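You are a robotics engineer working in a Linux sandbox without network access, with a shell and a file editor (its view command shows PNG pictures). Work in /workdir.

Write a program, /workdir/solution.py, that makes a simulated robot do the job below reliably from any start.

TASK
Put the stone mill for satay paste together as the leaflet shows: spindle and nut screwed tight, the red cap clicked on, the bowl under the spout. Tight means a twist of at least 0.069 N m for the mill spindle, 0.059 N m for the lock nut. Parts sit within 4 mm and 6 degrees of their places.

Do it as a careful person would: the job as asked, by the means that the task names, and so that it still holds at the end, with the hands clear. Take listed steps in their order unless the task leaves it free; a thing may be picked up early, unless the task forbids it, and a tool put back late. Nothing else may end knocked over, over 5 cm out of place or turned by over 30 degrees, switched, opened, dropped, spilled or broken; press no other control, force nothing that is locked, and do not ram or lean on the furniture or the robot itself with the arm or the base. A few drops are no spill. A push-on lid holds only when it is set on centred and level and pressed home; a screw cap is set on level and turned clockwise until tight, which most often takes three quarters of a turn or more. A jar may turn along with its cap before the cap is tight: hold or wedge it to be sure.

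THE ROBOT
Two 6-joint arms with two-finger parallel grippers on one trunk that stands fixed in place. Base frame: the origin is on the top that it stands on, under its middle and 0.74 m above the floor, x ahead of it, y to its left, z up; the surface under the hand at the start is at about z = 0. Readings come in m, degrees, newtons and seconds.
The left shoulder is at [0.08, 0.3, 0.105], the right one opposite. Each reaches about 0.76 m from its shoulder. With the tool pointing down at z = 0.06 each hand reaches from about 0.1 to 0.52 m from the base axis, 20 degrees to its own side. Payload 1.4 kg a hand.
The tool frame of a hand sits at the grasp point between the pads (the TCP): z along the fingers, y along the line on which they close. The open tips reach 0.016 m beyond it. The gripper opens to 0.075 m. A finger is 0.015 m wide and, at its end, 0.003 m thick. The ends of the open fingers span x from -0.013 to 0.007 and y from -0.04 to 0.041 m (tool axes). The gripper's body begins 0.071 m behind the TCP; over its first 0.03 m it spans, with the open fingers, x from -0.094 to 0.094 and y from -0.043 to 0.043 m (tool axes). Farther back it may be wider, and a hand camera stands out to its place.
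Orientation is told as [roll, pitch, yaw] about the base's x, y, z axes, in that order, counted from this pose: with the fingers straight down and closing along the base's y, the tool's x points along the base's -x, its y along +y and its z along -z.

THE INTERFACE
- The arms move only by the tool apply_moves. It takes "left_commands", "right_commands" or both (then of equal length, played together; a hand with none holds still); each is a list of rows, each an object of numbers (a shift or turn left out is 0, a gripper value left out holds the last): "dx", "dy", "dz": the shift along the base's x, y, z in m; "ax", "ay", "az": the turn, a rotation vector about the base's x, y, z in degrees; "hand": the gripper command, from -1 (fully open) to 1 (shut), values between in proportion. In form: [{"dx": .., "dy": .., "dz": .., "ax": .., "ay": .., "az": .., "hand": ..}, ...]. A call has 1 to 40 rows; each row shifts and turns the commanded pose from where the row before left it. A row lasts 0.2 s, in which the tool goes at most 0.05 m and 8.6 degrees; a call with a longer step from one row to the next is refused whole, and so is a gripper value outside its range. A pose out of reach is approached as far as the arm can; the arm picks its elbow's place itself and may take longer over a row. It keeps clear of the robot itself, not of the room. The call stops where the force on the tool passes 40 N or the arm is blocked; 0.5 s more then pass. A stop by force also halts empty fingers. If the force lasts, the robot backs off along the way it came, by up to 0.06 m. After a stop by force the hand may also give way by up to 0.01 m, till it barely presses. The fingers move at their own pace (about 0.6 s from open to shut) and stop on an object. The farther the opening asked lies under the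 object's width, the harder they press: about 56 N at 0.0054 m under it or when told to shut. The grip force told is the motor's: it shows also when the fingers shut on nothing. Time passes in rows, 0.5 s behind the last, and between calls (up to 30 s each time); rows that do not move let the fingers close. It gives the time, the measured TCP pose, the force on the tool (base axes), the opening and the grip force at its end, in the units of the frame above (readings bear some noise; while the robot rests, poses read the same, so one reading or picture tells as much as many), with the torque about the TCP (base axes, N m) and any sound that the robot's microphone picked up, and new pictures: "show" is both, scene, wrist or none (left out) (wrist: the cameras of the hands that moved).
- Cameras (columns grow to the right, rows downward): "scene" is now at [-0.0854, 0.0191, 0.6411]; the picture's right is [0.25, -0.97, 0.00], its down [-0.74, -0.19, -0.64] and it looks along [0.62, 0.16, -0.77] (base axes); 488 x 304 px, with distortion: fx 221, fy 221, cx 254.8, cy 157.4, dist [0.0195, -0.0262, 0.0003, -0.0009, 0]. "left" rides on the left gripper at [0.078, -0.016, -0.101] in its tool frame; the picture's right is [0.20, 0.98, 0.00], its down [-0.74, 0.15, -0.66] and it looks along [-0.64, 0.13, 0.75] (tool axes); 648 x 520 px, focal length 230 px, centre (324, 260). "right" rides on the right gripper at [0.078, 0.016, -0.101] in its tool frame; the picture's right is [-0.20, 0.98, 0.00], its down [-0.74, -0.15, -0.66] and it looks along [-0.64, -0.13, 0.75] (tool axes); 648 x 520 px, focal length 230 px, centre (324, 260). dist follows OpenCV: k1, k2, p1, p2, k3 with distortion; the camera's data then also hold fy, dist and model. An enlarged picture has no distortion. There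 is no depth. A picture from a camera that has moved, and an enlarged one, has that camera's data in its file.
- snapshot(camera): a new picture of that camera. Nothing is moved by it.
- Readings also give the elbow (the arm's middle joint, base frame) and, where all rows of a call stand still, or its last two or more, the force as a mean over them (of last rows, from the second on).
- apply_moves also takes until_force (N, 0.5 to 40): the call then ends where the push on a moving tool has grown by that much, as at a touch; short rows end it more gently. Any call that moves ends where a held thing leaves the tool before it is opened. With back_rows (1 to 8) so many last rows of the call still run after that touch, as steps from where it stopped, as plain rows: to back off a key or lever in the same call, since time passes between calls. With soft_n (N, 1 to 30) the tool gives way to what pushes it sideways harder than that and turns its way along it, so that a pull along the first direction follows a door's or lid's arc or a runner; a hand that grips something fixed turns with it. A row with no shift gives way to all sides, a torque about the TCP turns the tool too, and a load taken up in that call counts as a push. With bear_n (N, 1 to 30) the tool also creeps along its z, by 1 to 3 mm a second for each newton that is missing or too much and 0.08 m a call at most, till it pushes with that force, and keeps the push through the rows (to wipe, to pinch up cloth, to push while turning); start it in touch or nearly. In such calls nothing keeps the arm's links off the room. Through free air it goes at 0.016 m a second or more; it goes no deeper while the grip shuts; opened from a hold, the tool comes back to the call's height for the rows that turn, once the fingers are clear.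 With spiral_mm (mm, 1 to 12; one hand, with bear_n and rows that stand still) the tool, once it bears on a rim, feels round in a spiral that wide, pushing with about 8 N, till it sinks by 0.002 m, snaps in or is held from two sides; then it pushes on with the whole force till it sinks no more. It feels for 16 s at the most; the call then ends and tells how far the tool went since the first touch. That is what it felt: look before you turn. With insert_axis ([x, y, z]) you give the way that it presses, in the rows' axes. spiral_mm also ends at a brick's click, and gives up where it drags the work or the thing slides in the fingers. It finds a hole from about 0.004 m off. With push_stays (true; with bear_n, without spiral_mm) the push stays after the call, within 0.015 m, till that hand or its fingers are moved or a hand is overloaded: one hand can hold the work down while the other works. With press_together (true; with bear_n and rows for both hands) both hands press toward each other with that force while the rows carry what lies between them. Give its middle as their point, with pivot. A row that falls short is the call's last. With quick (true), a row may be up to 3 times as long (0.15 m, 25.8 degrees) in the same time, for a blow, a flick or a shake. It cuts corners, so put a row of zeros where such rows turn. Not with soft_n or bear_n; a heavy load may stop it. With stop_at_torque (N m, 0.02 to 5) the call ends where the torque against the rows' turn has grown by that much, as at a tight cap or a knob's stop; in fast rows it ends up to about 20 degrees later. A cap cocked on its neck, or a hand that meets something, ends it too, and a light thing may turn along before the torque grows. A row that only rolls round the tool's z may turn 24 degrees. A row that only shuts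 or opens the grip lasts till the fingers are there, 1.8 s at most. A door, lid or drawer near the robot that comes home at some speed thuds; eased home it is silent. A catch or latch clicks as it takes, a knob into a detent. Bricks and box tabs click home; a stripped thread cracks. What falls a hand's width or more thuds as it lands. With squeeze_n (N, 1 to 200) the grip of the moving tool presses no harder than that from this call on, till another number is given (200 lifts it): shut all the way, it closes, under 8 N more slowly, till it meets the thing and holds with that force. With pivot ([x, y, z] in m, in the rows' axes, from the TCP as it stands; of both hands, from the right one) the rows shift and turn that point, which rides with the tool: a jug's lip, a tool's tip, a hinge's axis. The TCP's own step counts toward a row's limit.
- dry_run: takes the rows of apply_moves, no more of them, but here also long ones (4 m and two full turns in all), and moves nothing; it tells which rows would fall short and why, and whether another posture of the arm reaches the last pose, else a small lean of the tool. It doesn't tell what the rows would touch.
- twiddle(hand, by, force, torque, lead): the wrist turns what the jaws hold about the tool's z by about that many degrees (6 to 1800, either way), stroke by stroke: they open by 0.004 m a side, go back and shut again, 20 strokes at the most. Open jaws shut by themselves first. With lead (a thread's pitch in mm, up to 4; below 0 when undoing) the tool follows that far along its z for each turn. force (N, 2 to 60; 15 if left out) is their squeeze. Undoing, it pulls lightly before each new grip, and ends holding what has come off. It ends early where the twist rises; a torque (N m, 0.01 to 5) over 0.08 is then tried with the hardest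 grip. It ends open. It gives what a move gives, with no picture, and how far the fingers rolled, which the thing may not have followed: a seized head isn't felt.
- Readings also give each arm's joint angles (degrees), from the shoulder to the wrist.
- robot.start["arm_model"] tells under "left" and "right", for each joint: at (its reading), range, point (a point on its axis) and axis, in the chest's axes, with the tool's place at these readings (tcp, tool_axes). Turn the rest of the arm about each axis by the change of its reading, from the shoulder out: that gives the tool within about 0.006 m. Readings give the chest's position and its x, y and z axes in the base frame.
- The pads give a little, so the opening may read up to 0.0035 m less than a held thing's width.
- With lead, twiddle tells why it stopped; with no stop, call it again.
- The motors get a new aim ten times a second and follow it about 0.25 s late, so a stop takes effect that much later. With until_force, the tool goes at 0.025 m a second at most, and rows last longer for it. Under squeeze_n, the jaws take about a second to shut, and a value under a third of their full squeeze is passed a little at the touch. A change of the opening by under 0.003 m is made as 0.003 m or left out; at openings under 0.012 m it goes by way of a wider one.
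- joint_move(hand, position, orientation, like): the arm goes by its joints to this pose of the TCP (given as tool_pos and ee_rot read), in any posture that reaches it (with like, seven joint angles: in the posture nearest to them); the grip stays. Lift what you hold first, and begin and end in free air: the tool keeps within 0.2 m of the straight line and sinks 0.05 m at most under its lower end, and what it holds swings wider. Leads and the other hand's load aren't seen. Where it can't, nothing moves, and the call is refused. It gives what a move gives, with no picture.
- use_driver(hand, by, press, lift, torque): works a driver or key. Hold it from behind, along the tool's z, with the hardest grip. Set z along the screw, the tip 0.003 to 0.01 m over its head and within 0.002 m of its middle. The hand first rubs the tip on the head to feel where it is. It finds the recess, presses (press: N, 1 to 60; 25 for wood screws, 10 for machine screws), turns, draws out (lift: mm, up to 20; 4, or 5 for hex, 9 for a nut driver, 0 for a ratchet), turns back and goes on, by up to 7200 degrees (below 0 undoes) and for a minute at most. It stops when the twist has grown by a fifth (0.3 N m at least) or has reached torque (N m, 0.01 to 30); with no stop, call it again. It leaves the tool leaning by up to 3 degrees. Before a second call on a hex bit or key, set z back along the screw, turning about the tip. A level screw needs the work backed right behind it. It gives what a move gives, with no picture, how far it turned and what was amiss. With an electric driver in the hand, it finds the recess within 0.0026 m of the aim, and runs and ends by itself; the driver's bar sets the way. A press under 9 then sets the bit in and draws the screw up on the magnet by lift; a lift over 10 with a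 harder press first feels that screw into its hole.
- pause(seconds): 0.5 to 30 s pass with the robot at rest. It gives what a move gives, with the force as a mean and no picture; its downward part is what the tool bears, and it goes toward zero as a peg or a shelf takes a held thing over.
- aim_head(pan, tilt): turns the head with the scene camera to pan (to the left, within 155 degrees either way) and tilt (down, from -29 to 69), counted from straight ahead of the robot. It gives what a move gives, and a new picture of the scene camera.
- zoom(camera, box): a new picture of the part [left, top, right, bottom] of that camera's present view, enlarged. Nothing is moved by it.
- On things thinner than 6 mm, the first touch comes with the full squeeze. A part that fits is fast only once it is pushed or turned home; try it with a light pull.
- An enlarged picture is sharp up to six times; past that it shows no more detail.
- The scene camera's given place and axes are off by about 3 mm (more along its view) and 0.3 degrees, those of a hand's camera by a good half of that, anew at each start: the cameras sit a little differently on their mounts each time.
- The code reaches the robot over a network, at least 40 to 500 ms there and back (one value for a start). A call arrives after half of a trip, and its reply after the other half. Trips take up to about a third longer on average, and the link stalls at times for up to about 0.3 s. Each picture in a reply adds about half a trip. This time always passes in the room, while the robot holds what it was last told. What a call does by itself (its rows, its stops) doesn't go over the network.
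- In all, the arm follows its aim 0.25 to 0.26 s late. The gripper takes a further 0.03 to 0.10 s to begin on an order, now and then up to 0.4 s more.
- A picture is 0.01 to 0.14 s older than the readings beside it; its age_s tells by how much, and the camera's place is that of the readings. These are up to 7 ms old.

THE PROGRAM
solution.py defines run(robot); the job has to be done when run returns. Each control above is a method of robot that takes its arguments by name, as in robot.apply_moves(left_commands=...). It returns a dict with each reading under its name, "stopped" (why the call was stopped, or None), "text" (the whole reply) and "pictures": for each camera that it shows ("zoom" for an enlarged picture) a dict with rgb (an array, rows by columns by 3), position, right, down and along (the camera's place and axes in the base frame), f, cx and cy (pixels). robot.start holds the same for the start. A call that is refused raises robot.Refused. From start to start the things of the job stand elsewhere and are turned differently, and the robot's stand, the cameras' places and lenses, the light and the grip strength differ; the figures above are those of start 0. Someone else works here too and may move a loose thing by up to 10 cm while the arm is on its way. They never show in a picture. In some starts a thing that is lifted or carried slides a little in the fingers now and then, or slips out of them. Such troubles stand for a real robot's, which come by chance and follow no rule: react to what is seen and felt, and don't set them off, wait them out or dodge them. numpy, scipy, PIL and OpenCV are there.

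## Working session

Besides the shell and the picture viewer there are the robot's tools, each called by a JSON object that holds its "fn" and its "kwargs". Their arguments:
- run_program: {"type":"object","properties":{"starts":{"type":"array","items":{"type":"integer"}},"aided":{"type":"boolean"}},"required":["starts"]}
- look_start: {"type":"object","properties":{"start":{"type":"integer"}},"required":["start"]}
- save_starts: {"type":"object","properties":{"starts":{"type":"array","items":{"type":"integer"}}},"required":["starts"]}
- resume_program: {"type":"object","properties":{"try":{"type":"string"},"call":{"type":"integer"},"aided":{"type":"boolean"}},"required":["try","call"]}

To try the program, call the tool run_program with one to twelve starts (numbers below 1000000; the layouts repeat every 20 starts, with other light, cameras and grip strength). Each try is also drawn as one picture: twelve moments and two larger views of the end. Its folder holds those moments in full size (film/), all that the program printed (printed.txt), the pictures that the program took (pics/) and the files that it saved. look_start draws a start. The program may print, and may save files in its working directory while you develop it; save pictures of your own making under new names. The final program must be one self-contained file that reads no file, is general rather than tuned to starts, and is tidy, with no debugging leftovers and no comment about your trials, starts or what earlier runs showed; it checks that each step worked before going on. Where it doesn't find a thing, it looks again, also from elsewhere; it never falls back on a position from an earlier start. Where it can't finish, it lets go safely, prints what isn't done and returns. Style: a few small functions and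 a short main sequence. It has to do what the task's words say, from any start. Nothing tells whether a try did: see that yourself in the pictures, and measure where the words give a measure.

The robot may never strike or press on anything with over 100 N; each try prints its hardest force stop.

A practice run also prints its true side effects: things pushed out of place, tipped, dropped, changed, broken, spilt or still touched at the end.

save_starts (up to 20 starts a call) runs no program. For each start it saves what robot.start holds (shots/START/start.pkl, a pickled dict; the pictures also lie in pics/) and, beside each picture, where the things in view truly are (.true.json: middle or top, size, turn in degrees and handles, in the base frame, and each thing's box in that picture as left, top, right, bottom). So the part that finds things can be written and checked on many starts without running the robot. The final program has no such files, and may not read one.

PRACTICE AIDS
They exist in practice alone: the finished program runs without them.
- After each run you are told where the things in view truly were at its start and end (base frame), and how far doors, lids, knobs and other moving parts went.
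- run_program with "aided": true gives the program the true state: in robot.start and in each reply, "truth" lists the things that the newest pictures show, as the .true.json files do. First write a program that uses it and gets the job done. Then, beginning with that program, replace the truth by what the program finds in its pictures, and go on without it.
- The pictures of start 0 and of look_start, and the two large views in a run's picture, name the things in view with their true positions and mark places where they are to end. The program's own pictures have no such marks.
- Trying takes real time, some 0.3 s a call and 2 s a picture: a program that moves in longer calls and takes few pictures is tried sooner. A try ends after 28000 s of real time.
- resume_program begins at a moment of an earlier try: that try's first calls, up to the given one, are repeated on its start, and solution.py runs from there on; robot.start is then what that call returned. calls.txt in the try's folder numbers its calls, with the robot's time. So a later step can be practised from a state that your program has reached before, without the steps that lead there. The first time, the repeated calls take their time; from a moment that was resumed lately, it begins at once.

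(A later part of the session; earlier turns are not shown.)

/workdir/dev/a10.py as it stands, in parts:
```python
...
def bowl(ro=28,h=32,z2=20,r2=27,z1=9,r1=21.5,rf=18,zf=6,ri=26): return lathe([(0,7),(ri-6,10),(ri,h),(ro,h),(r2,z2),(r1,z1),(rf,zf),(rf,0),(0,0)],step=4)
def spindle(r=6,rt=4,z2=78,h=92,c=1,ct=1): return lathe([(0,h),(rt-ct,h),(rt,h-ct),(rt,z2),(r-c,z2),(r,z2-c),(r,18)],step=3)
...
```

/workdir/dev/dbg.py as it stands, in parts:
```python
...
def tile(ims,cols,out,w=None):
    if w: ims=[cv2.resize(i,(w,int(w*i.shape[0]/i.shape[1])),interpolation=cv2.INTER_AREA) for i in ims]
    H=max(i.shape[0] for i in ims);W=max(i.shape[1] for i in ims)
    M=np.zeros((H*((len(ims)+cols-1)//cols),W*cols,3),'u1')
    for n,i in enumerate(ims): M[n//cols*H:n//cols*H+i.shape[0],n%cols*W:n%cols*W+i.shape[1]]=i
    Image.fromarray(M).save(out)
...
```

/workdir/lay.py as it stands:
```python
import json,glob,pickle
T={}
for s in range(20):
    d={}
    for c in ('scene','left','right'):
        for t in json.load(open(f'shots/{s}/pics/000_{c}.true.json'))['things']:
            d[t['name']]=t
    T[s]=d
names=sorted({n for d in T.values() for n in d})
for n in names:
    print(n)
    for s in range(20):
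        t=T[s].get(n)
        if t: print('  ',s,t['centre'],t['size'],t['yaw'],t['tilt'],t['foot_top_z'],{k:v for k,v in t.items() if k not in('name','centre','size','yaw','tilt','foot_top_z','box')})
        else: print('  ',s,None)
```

View /tmp/a.png

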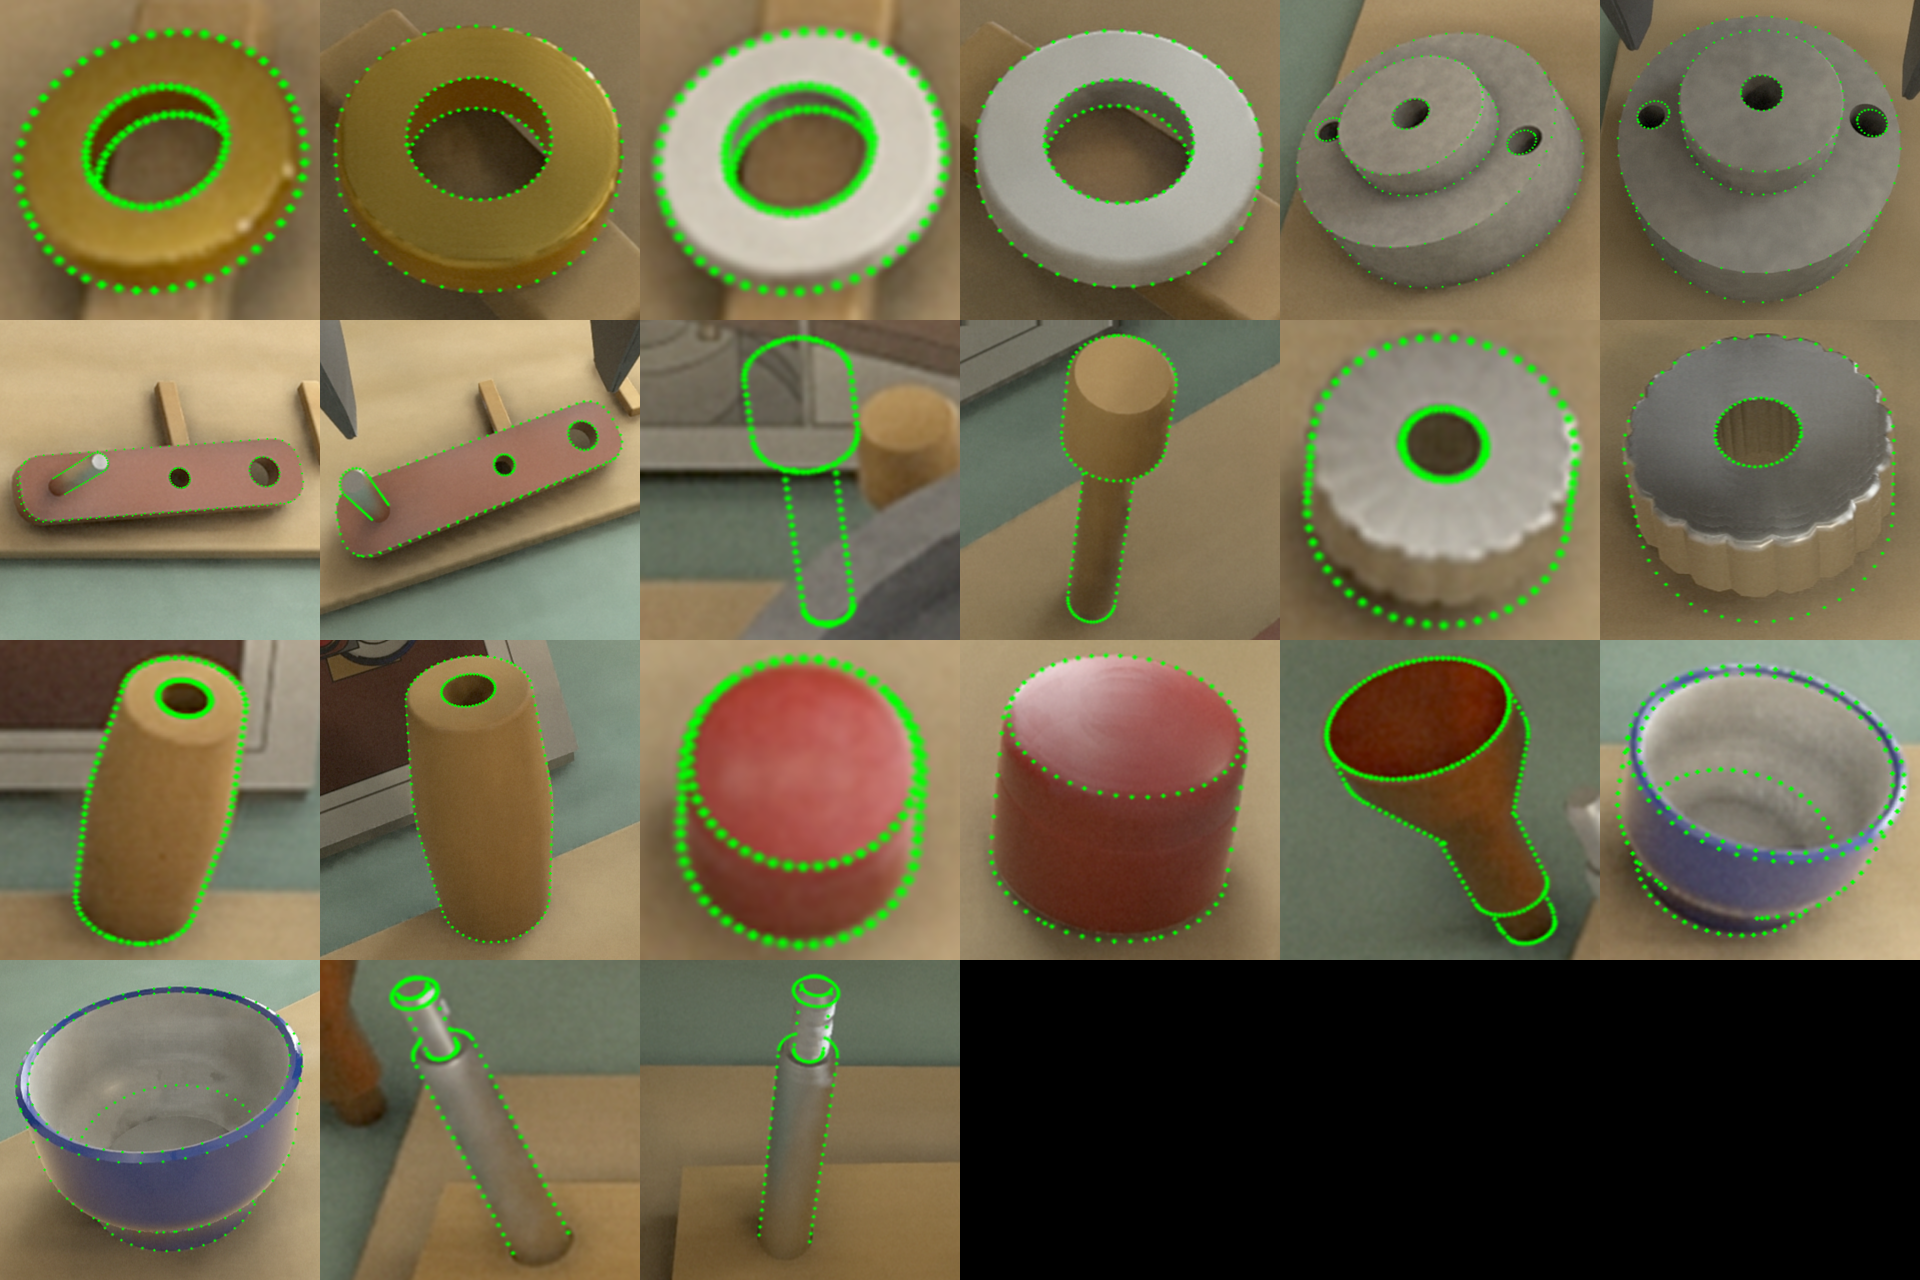

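```bash
cd /workdir
cat > dev/a11.py <<'EOF'
from dbg import *
def mosaic(P):
    f=P[0]['f']; lo=np.min([[-p['cx']*f/p['f'],-p['cy']*f/p['f']] for p in P],0); hi=np.max([[(488-p['cx'])*f/p['f'],(308-p['cy'])*f/p['f']] for p in P],0)
    M=np.zeros((int(hi[1]-lo[1]),int(hi[0]-lo[0]),3),'u1')
    for p in P:
        k=f/p['f']; A=np.array([[k,0,-lo[0]-k*p['cx']+.5*k-.5],[0,k,-lo[1]-k*p['cy']+.5*k-.5]])
        cv2.warpAffine(p['rgb'],A,M.shape[1::-1],M,cv2.INTER_LINEAR,cv2.BORDER_TRANSPARENT)
    return dict(P[0],rgb=M,cx=-lo[0],cy=-lo[1])
if __name__=='__main__':
  ims=[]
  for s in (8,):
    log=pickle.load(open(f'runs/007_start{s}/log.pkl','rb'))
    P=[r['pictures']['zoom'] for t,r in log if t=='survey']
    print([(round(p['f']),round(p['cx']),round(p['cy']),p['along'].round(2)) for p in P[:3]])
    ims.append(mosaic(P)['rgb'])
  tile(ims,1,'/tmp/a.png')
EOF
python3 dev/a11.py
```

```text
[(963, 943, 295, array([ 0.57,  0.  , -0.82])), (982, 482, 296, array([ 0.57,  0.  , -0.82])), (980, 13, 296, array([ 0.57,  0.  , -0.82]))]
```

View /tmp/a.png

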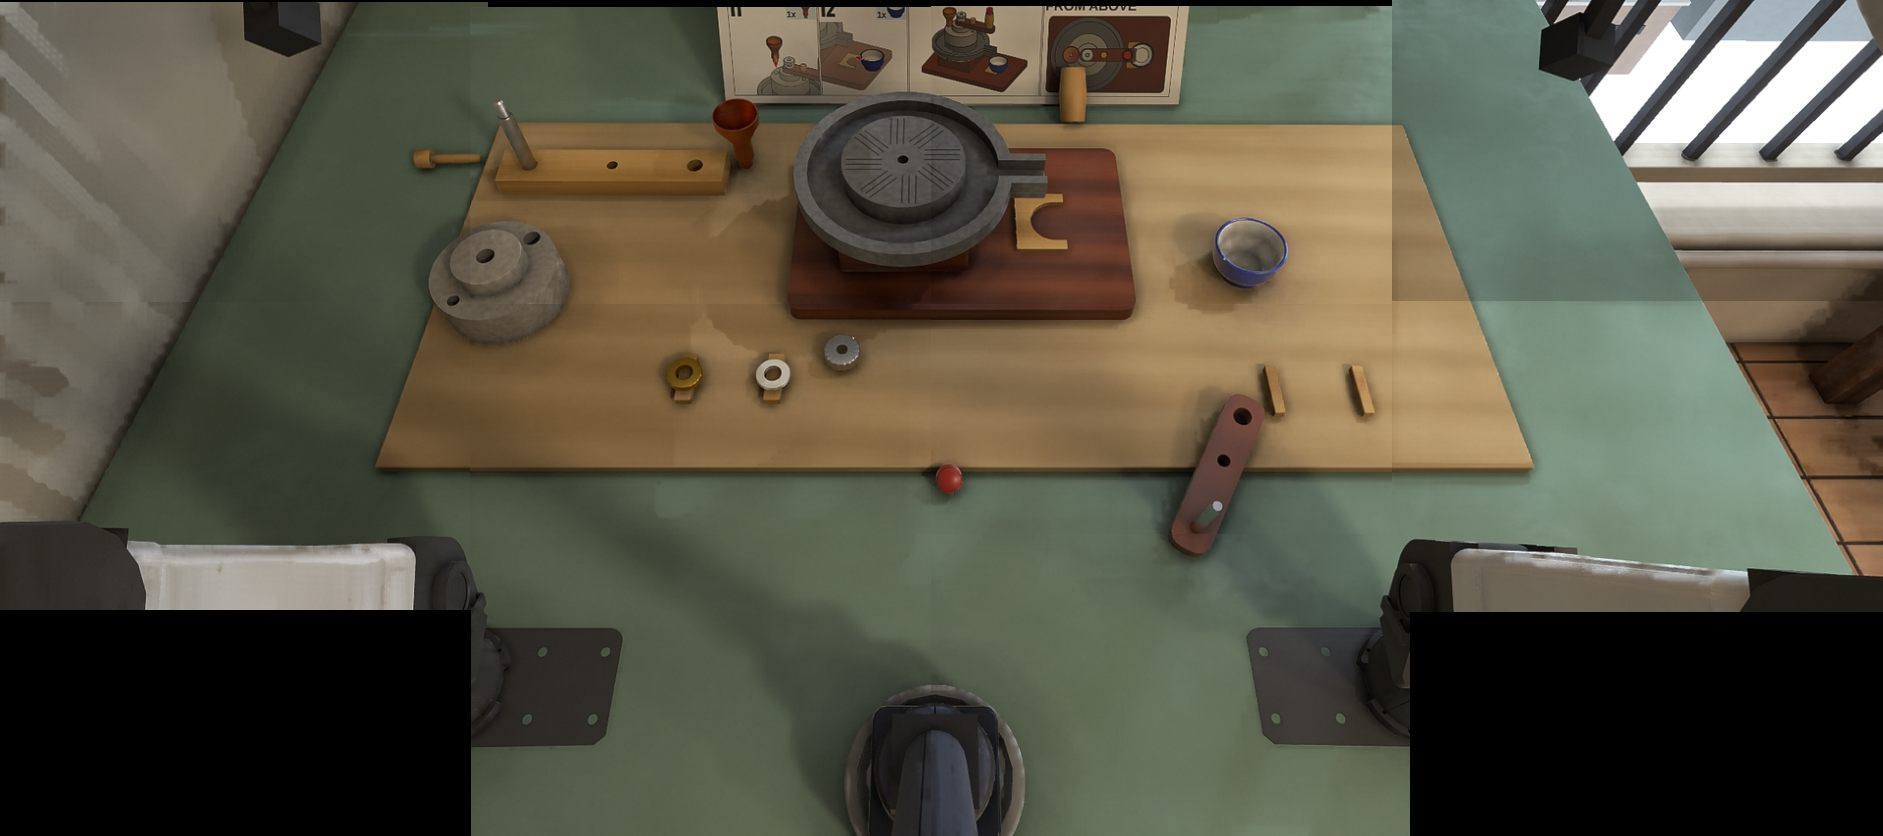

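```bash
cd /workdir && ls && cat dev/kin.py && cat solution.py
```

```text
dev
lay.py
mont.py
pics
runs
shots
solution.py
start0
import numpy as np
from scipy.spatial.transform import Rotation as Rot
DOWN=np.diag([-1.,1,-1])
def rv(v): return Rot.from_rotvec(v).as_matrix()
def pose(R,p):
    T=np.eye(4);T[:3,:3]=R;T[:3,3]=p;return T
def tool(r,h): return pose(Rot.from_euler('xyz',r[h+'_ee_rot'],degrees=True).as_matrix()@DOWN,r[h+'_tool_pos'])
def aim(az,pitch): return Rot.from_euler('xyz',[0,-pitch,az],degrees=True).as_matrix()@DOWN
def fk(m,q,chest=(0,0,0.1049)):
    T=pose(np.eye(3),chest); ax=[];pt=[]
    for a,p,d in zip(m['axis'],m['point'],np.radians(np.array(q)-m['at'])):
        a=np.array(a);p=np.array(p)
        ax.append(T[:3,:3]@a);pt.append(T[:3,:3]@p+T[:3,3])
        R=rv(a*d);T=T@pose(R,p-R@p)
    return T@pose(Rot.from_matrix(np.array(m['tool_axes']).T).as_matrix(),m['tcp']),np.array(ax),np.array(pt)
def rows(A,B,step=0.03,turn=6,n=None):
    d=B[:3,3]-A[:3,3]; w=np.degrees(Rot.from_matrix(B[:3,:3]@A[:3,:3].T).as_rotvec())
    n=n or max(1,int(np.ceil(max(np.linalg.norm(d)/step,np.linalg.norm(w)/turn))))
    return [dict(zip(('dx','dy','dz','ax','ay','az'),map(float,np.r_[d,w]/n))) for _ in range(n)]
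import numpy as np
from scipy.spatial.transform import Rotation as Rot
DOWN=np.diag([-1.,1,-1])
def rv(v): return Rot.from_rotvec(v).as_matrix()
def pose(R,p):
    T=np.eye(4);T[:3,:3]=R;T[:3,3]=p;return T
def tool(r,h): return pose(Rot.from_euler('xyz',r[h+'_ee_rot'],degrees=True).as_matrix()@DOWN,r[h+'_tool_pos'])
def aim(az,pitch): return Rot.from_euler('xyz',[0,-pitch,az],degrees=True).as_matrix()@DOWN
def fk(m,q,chest=(0,0,0.1049)):
    T=pose(np.eye(3),chest); ax=[];pt=[]
    for a,p,d in zip(m['axis'],m['point'],np.radians(np.array(q)-m['at'])):
        a=np.array(a);p=np.array(p)
        ax.append(T[:3,:3]@a);pt.append(T[:3,:3]@p+T[:3,3])
        R=rv(a*d);T=T@pose(R,p-R@p)
    return T@pose(Rot.from_matrix(np.array(m['tool_axes']).T).as_matrix(),m['tcp']),np.array(ax),np.array(pt)
def rows(A,B,step=0.03,turn=6,n=None):
    d=B[:3,3]-A[:3,3]; w=np.degrees(Rot.from_matrix(B[:3,:3]@A[:3,:3].T).as_rotvec())
    n=n or max(1,int(np.ceil(max(np.linalg.norm(d)/step,np.linalg.norm(w)/turn))))
    return [dict(zip(('dx','dy','dz','ax','ay','az'),map(float,np.r_[d,w]/n))) for _ in range(n)]
import time,pickle
def run(robot):
    r=robot.start; cmd={h:tool(r,h) for h in ('left','right')}; log=[('start',r)]; truth={}
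    def keep(tag,res):
        for t in res.get('truth',[]): truth[t['name']]=t
        log.append((tag,res))
        return res
    def go(h,B,tag='',hand=None,**kw):
        nonlocal r
        R=rows(cmd[h],B,step=.04,turn=8)
        if hand is not None: R[0]['hand']=hand
        r=robot.apply_moves(**{h+'_commands':R+[{}]},**kw); cmd[h]=B
        if r['stopped']: print(tag,r['stopped'])
        keep(tag,r)
    park={h:pose(aim(s*5,75),[.40,s*.33,.40]) for h,s in (('left',1),('right',-1))}
    for h in cmd:
        B=cmd[h].copy();B[2,3]+=.04; go(h,B); go(h,park[h])
    p=keep('scene',robot.aim_head(pan=0,tilt=55))['pictures']['scene']
    f=p['f']; w=int(.5*f); hh=int(w*308/488)
    for v in (-.30*f,0.01*f):
        for u in (-.96*f,-.48*f,0,.48*f):
            u0=int(np.clip(p['cx']+u-.01*f,0,488-w)); v0=int(p['cy']+v)
            keep('survey',robot.zoom(camera='scene',box=[u0,v0,u0+w,v0+hh]))
    for u in (-.48*f,0):
        u0=int(p['cx']+u-.01*f); v0=int(p['cy']+.25*f)
        keep('survey',robot.zoom(camera='scene',box=[u0,v0,u0+w,v0+hh]))
    c=np.array(truth['stone mill base']['centre'])+[0,.045,.045]
    k=int(abs(truth['grip cap']['yaw']))
    if k in (5,38,34,18,11):
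      rng=np.random.default_rng(k)
      for h,s in (('left',1),('right',-1)):
        go(h,pose(aim(-s*30,40),[.33,s*.15,.22]))
        for i in range(16):
            while 1:
                d=c[:2]-[.06,s*.3]; az=np.degrees(np.arctan2(d[1],d[0]))+rng.uniform(-55,55); pitch=rng.uniform(0,45)
                back=rng.uniform(0,.2)
                P=np.r_[c[:2]-back*np.array([np.cos(np.radians(az)),np.sin(np.radians(az))])+rng.uniform(-.04,.04,2),rng.uniform(.15,.2)]
                R=rows(cmd[h],pose(aim(az,pitch),P),n=1)
                if P[0]>.2 and 'fall short' not in robot.dry_run(**{h+'_commands':R})['text']: break
            go(h,pose(aim(az,pitch),P),'calib '+h,show='wrist')
        go(h,pose(aim(-s*30,40),[.33,s*.15,.22])); go(h,park[h])
      if k==5:
        go('left',pose(aim(0,40),[.33,.12,.22]))
        for hand in (-1,0,1):
            go('left',cmd['left'],hand=hand);go('left',cmd['left'],'own %g'%hand,show='wrist')
        for hand,(az,pt,P) in ((1,(70,35,[.30,.04,.16])),(1,(90,48,[.33,.03,.19])),(-1,(90,48,[.33,.03,.19]))):
            go('left',cmd['left'],hand=hand)
            go('right',pose(aim(az,pt),P),'other',show='wrist')
        go('right',park['right'])
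    pickle.dump(log,open('log.pkl','wb'))
```

```bash
cd /workdir && cat dev/geo.py && cat dev/dbg.py && cat dev/mill0.py
```

```text
from collections import namedtuple

import cv2
import numpy as np
from scipy.spatial.transform import Rotation

MM = 0.001
DEG = np.pi / 180
UP = np.array([0.0, 0.0, 1.0])


def unit(v):
    return v / (np.linalg.norm(v, axis=-1, keepdims=True) + 1e-12)


def pose(place=(0, 0, 0), turn=(0, 0, 0)):
    """A 4 x 4 pose from a place and a rotation vector or matrix."""
    T = np.eye(4)
    T[:3, :3] = turn if np.ndim(turn) == 2 else Rotation.from_rotvec(turn).as_matrix()
    T[:3, 3] = place
    return T


def inv(T):
    return np.linalg.inv(T)


def put(T, points):
    return np.asarray(points) @ T[:3, :3].T + T[:3, 3]


def gap(A, B):
    """The shift and the turn that lead from pose A to pose B."""
    return np.r_[B[:3, 3] - A[:3, 3], Rotation.from_matrix(B[:3, :3] @ A[:3, :3].T).as_rotvec()]


def moved(T, step):
    return pose(T[:3, 3] + step[:3], Rotation.from_rotvec(step[3:]).as_matrix() @ T[:3, :3])


Shape = namedtuple("Shape", "points tangents left right triangles")


def loft(rings, step):
    """The surface through a stack of closed outlines: its edges, with the faces on both sides."""
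    a, d = rings[:-1] * MM, rings[1:] * MM
    b, c = np.roll(a, -1, 1), np.roll(d, -1, 1)
    faces = unit(np.cross(d - b, c - a))
    edges = np.concatenate([np.stack(e, -2).reshape(-1, 4, 3) for e in
                            ((a[1:], b[1:], faces[:-1], faces[1:]), (a, d, np.roll(faces, 1, 1), faces))])
    edges = edges[(edges[:, 2] * edges[:, 3]).sum(1) < 0.99999]
    count = np.ceil(np.linalg.norm(edges[:, 1] - edges[:, 0], axis=1) / (step * MM)).astype(int)
    share = np.concatenate([(np.arange(n) + 0.5) / n for n in count])[:, None]
    start, end, left, right = np.repeat(edges, count, 0).transpose(1, 0, 2)
    coarse = rings[:, ::max(1, rings.shape[1] // 24)] * MM
    a, d = coarse[:-1], coarse[1:]
    b, c = np.roll(a, -1, 1), np.roll(d, -1, 1)
    triangles = np.concatenate([np.stack(t, -2).reshape(-1, 3, 3) for t in ((a, c, b), (a, d, c))])
    return Shape(start + share * (end - start), unit(end - start), left, right, triangles)


def lathe(profile, x=0.0, step=2.0, sides=48):
    """A turned solid from (radius, height) pairs in mm, listed from the top outward and down."""
    angle = np.arange(sides) * 2 * np.pi / sides
    return loft(np.array([np.c_[x + r * np.cos(angle), r * np.sin(angle), z + 0 * angle] for r, z in profile]), step)


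def slab(x0, x1, y0, y1, z0, z1, corner=0.0, step=4.0):
    """A box with rounded upright edges, in mm."""
    arc = np.linspace(0, np.pi / 2, 6) if corner else np.zeros(1)
    centres = ((x1 - corner, y1 - corner), (x0 + corner, y1 - corner), (x0 + corner, y0 + corner), (x1 - corner, y0 + corner))
    outline = np.concatenate([c + corner * np.c_[np.cos(arc + k * np.pi / 2), np.sin(arc + k * np.pi / 2)] for k, c in enumerate(centres)])
    middle = 0 * outline + outline.mean(0)
    return loft(np.array([np.c_[o, np.full(len(o), z)] for o, z in ((middle, z1), (outline, z1), (outline, z0), (middle, z0))]), step)


def hole(radius, z, x=0.0):
    return lathe([(radius, z - 0.4), (radius, z), (radius + 0.4, z)], x, sides=24)


def join(*shapes):
    return Shape(*map(np.concatenate, zip(*shapes)))


def placed(shape, T):
    R = T[:3, :3].T
    return Shape(put(T, shape.points), shape.tangents @ R, shape.left @ R, shape.right @ R, put(T, shape.triangles))


def hidden(points, eye, triangles):
    """Which points lie behind one of the triangles, seen from the eye."""
    corners = triangles - eye
    corners = corners[np.linalg.det(corners) < -1e-13]
    rays = points - eye
    rays = rays * (1 - 1.2 * MM / np.linalg.norm(rays, axis=1, keepdims=True))
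    u, v, w = np.linalg.inv(corners).astype("f4").transpose(2, 0, 1) @ rays.T.astype("f4")
    return ((u > 0) & (v > 0) & (w > 0) & (u + v + w > 1)).any(0)


def contour(shape, eye, screens=()):
    """Indices of the edge points that show from the eye: outlines and sharp creases."""
    rays = eye - shape.points
    left, right = (rays * shape.left).sum(1) > 0, (rays * shape.right).sum(1) > 0
    sharp = (shape.left * shape.right).sum(1) < 0.6
    index = np.flatnonzero((left != right) | (left & sharp))
    return index[~hidden(shape.points[index], eye, np.concatenate([shape.triangles, *screens]))]


class View:
    """A picture without distortion, with its camera's pose and its colour gradients."""

    def __init__(self, picture, camera):
        self.rgb, self.camera, self.f = picture["rgb"], camera, picture["f"]
        self.centre = np.array([picture["cx"], picture["cy"]]) - 0.5
        self.size = np.array(self.rgb.shape[1::-1])
        soft = cv2.GaussianBlur(np.log(self.rgb.astype("f4") + 15), (0, 0), 1.1)
        self.slopes = [cv2.Sobel(soft, -1, *d, scale=1 / 8) for d in ((1, 0), (0, 1))]
        self.noise = max(0.006, 2.5 * np.median(np.linalg.norm(self.slopes[0], axis=2)))

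    def pixels(self, points):
        local = put(inv(self.camera), points)
        return local[..., :2] / np.maximum(local[..., 2:], 1e-3) * self.f + self.centre

    def shows(self, pixels, margin=3):
        return ((pixels > margin) & (pixels < self.size - margin)).all(-1)

    def normals(self, points, tangents):
        return unit(self.pixels(points + 1e-4 * tangents) - self.pixels(points))[..., ::-1] * (1, -1)

    def strength(self, pixels, normals):
        """How steeply the colour changes along the normals, less the change across them."""
        gx, gy = (cv2.remap(s, pixels.astype("f4"), None, cv2.INTER_LINEAR) for s in self.slopes)
        nx, ny = normals[..., :1], normals[..., 1:]
        return np.maximum(np.linalg.norm(gx * nx + gy * ny, axis=-1) - 0.7 * np.linalg.norm(gx * ny - gy * nx, axis=-1), 0)

    def edges_near(self, pixels, normals, reach):
        """For each pixel, the offset of the likeliest edge along its normal, and that edge's weight."""
        offsets = np.arange(-int(reach) - 1, int(reach) + 2)
        s = self.strength(pixels[:, None] + offsets[:, None] * normals[:, None], normals[:, None])
        before, here, after = s[:, :-2], s[:, 1:-1], s[:, 2:]
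        clear = (here >= before) * (here > after) * here ** 2 / (here ** 2 + self.noise ** 2)
        best = np.argmax(clear * here ** 0.3 * np.exp(-(offsets[1:-1] / reach) ** 2), 1)
        before, here, after, clear = (a[np.arange(len(s)), best] for a in (before, here, after, clear))
        return offsets[best + 1] + np.clip((after - before) / (4 * here - 2 * before - 2 * after + 1e-9), -0.5, 0.5), clear


def camera_pose(picture):
    return pose(picture["position"], np.column_stack([unit(np.array(picture[k])) for k in ("right", "down", "along")]))


Fit = namedtuple("Fit", "pose score information count")


def seen_edges(view, shape, T, screens):
    index = contour(shape, put(inv(T), view.camera[:3, 3]), [put(inv(T), s) for s in screens])
    index = index[view.shows(view.pixels(put(T, shape.points[index])))]
    return shape.points[index], shape.tangents[index]


def fit(views, shape, T, spread, screens=(), reaches=(12, 8, 5, 3, 2), prior=None):
    """Move a shape till its edges lie on the pictures' edges; spread is how far it may be from the prior."""
    prior = T if prior is None else prior
    stiffness = np.diag(np.asarray(spread, float) ** -2) if np.ndim(spread) == 1 else spread
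    information, score, count = np.zeros((6, 6)), 0.0, 0
    for turn, reach in enumerate(reaches):
        if turn % 2 == 0:
            edges = [seen_edges(view, shape, T, screens) for view in views]
        rows = []
        for view, (points, tangents) in zip(views, edges):
            if len(points):
                points = put(T, points)
                pixels, normals = view.pixels(points), view.normals(points, tangents @ T[:3, :3].T)
                pull = np.stack([((view.pixels(points + 1e-5 * e) - pixels) * normals).sum(1) for e in np.eye(3)], 1) * 1e5
                rows.append(np.c_[pull, np.cross(points - T[:3, 3], pull), np.c_[view.edges_near(pixels, normals, reach)]])
        if not rows:
            break
        rows = np.concatenate(rows)
        slope, offset, clear, step = rows[:, :6], rows[:, 6], rows[:, 7], np.zeros(6)
        for width in (1.0, 0.5, 0.3, 0.3):
            weight = clear / (1 + ((offset - slope @ step) / max(width * reach, 0.7)) ** 2) ** 2
            weighted = slope.T * weight * min(1, 60 / len(rows)) / max(1, reach / 3) ** 2
            information = weighted @ slope
            step = np.linalg.solve(information + stiffness, weighted @ offset + stiffness @ gap(T, prior))
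        T = moved(T, step)
        score, count = np.mean(clear * np.exp(-((offset - slope @ step) / 1.5) ** 2)), len(rows)
    return Fit(T, score, information, count)


def edge_maps(view, slack):
    """For eight directions, how clearly an edge of that direction lies within slack pixels."""
    gx, gy = view.slopes
    xx, xy, yy = (gx * gx).sum(2), (gx * gy).sum(2), (gy * gy).sum(2)
    maps = []
    for c, s in [(np.cos(a), np.sin(a)) for a in np.arange(8) * np.pi / 8]:
        along = np.abs(c * c * xx + 2 * c * s * xy + s * s * yy)
        steep = np.maximum(np.sqrt(along) - 1.5 * np.sqrt(np.abs(xx + yy - along)), 0).astype("f4") ** 2
        clear = cv2.dilate(steep / (steep + np.float32(view.noise ** 2)), np.ones((2 * slack + 1,) * 2))
        maps.append(cv2.blur(clear, (slack + 1 | 1,) * 2))
    return maps


def slides(view, shape, T, reach, screens=(), slack=2, count=4):
    """The poses, slid across the view by up to reach pixels, at which the shape meets most edges."""
    points, tangents = seen_edges(view, shape, T, screens)
    if len(points) < 10:
        return [T]
    points, reach = put(T, points), int(reach)
    normals = view.normals(points, tangents @ T[:3, :3].T)
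    maps = [np.pad(m, reach, constant_values=0.1) for m in edge_maps(view, slack)]
    bins = np.round(np.arctan2(normals[:, 1], normals[:, 0]) * 8 / np.pi).astype(int) % 8
    votes = sum(maps[b][v:v + 2 * reach + 1, u:u + 2 * reach + 1] for b, (u, v) in zip(bins, np.round(view.pixels(points)).astype(int)))
    peaks = np.argwhere(votes == cv2.dilate(votes, np.ones((9, 9))))
    peaks = peaks[np.argsort(-votes[tuple(peaks.T)])[:count], ::-1] - reach
    depth = put(inv(view.camera), points)[:, 2].mean()
    return [pose(view.camera[:3, :2] @ peak * depth / view.f) @ T for peak in peaks]
from geo import *
from PIL import Image
import pickle
np.set_printoptions(precision=2,suppress=True,linewidth=200)
def overlay(view,items,k=1,screens=(),text=None,gamma=.7,dot=1):
    im=cv2.resize((255*(view.rgb/255)**gamma).astype('u1'),None,fx=k,fy=k,interpolation=cv2.INTER_CUBIC)
    for n,(shape,T) in enumerate(items):
        p,_=seen_edges(view,shape,T,screens)
        for u in view.pixels(put(T,p)):
            cv2.circle(im,tuple(int(x) for x in np.round(((u+.5)*k-.5)*16)),int(dot*12),[(0,255,0),(0,255,255),(255,0,255),(255,255,0)][n%4],-1,cv2.LINE_AA,4)
    if view.camera[2,1]>0: im=im[::-1,::-1].copy()
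    if text: cv2.putText(im,text,(4,16),0,.55,(255,255,0),1,cv2.LINE_AA)
    return im
def tile(ims,cols,out,w=None):
    if w: ims=[cv2.resize(i,(w,int(w*i.shape[0]/i.shape[1])),interpolation=cv2.INTER_AREA) for i in ims]
    H=max(i.shape[0] for i in ims);W=max(i.shape[1] for i in ims)
    M=np.zeros((H*((len(ims)+cols-1)//cols),W*cols,3),'u1')
    for n,i in enumerate(ims): M[n//cols*H:n//cols*H+i.shape[0],n%cols*W:n%cols*W+i.shape[1]]=i
    Image.fromarray(M).save(out)
def V(p): return View(p,camera_pose(p))
def show(g): return np.r_[g[:3]*1000,g[3:]/DEG]
def dims(make,par,free,cases,rounds=6,reach=(4,3,2)):
    """cases: list of [view,T,spread,screens]; refine named dimensions along with the poses"""
    par=dict(par); p0=dict(par)
    for it in range(rounds):
        sh=make(**par); D=[]
        for k in free:
            for e in (1e-3,-1e-3):
                s2=make(**{**par,k:par[k]+e})
                if s2.points.shape==sh.points.shape: break
            D.append((s2.points-sh.points)/e if s2.points.shape==sh.points.shape else 0*sh.points)
        H=np.eye(len(free))*.3; g=.3*np.array([p0[k]-par[k] for k in free]); sc=[]
        for c in cases:
            v,T,sp,scr=c[:4]
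            if len(c)<5: c.append(T)
            F=fit([v],sh,T,sp,scr,reaches=reach,prior=c[4]); T=c[1]=F.pose; sc.append(F.score)
            idx=contour(sh,put(inv(T),v.camera[:3,3]),[put(inv(T),s) for s in scr]); idx=idx[v.shows(v.pixels(put(T,sh.points[idx])))]
            P=put(T,sh.points[idx]); px=v.pixels(P); n=v.normals(P,sh.tangents[idx]@T[:3,:3].T)
            rr=max(2,reach[0]*(1-it/rounds)*1.5)
            off,cl=v.edges_near(px,n,rr); w=cl/(1+(off/(rr*.6))**2)**2
            pull=np.stack([((v.pixels(P+1e-5*e)-px)*n).sum(1) for e in np.eye(3)],1)*1e5
            A=np.c_[pull,np.cross(P-T[:3,3],pull)]; B=np.stack([((d[idx]@T[:3,:3].T)*pull).sum(1) for d in D],1)
            K=np.diag(np.array(sp)**-2.)*max(1,len(P)/60)
            Haa=(A.T*w)@A+K; Hab=(A.T*w)@B; ga=(A.T*w)@off+K@gap(T,c[4])
            H+=(B.T*w)@B-Hab.T@np.linalg.solve(Haa,Hab); g+=(B.T*w)@off-Hab.T@np.linalg.solve(Haa,ga)
        d=np.linalg.solve(H,g)
        for k,x in zip(free,d): par[k]+=x
    sd=np.sqrt(np.diag(np.linalg.inv(H)))
    print(', '.join('%s=%.2f(%.2f)'%(k,par[k],s) for k,s in zip(free,sd))); print('scores',np.array(sc))
    return par
from geo import *
MILL=join(lathe([(0,0),(47,0),(47,-19.7),(73,-19.7),(73,-8.9),(83.1,-8.9),(83,-24.2),(0,-24.2)],step=12),hole(3.9,0.01),
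  slab(83,109,7.8,15,-26.5,-8.9,step=7),slab(83,109,-15,-7.8,-26.5,-8.9,step=7),slab(-49,49,-49,49,-76,-24,step=8),slab(-90,180,-85,85,-89.7,-76,11,step=8))
```

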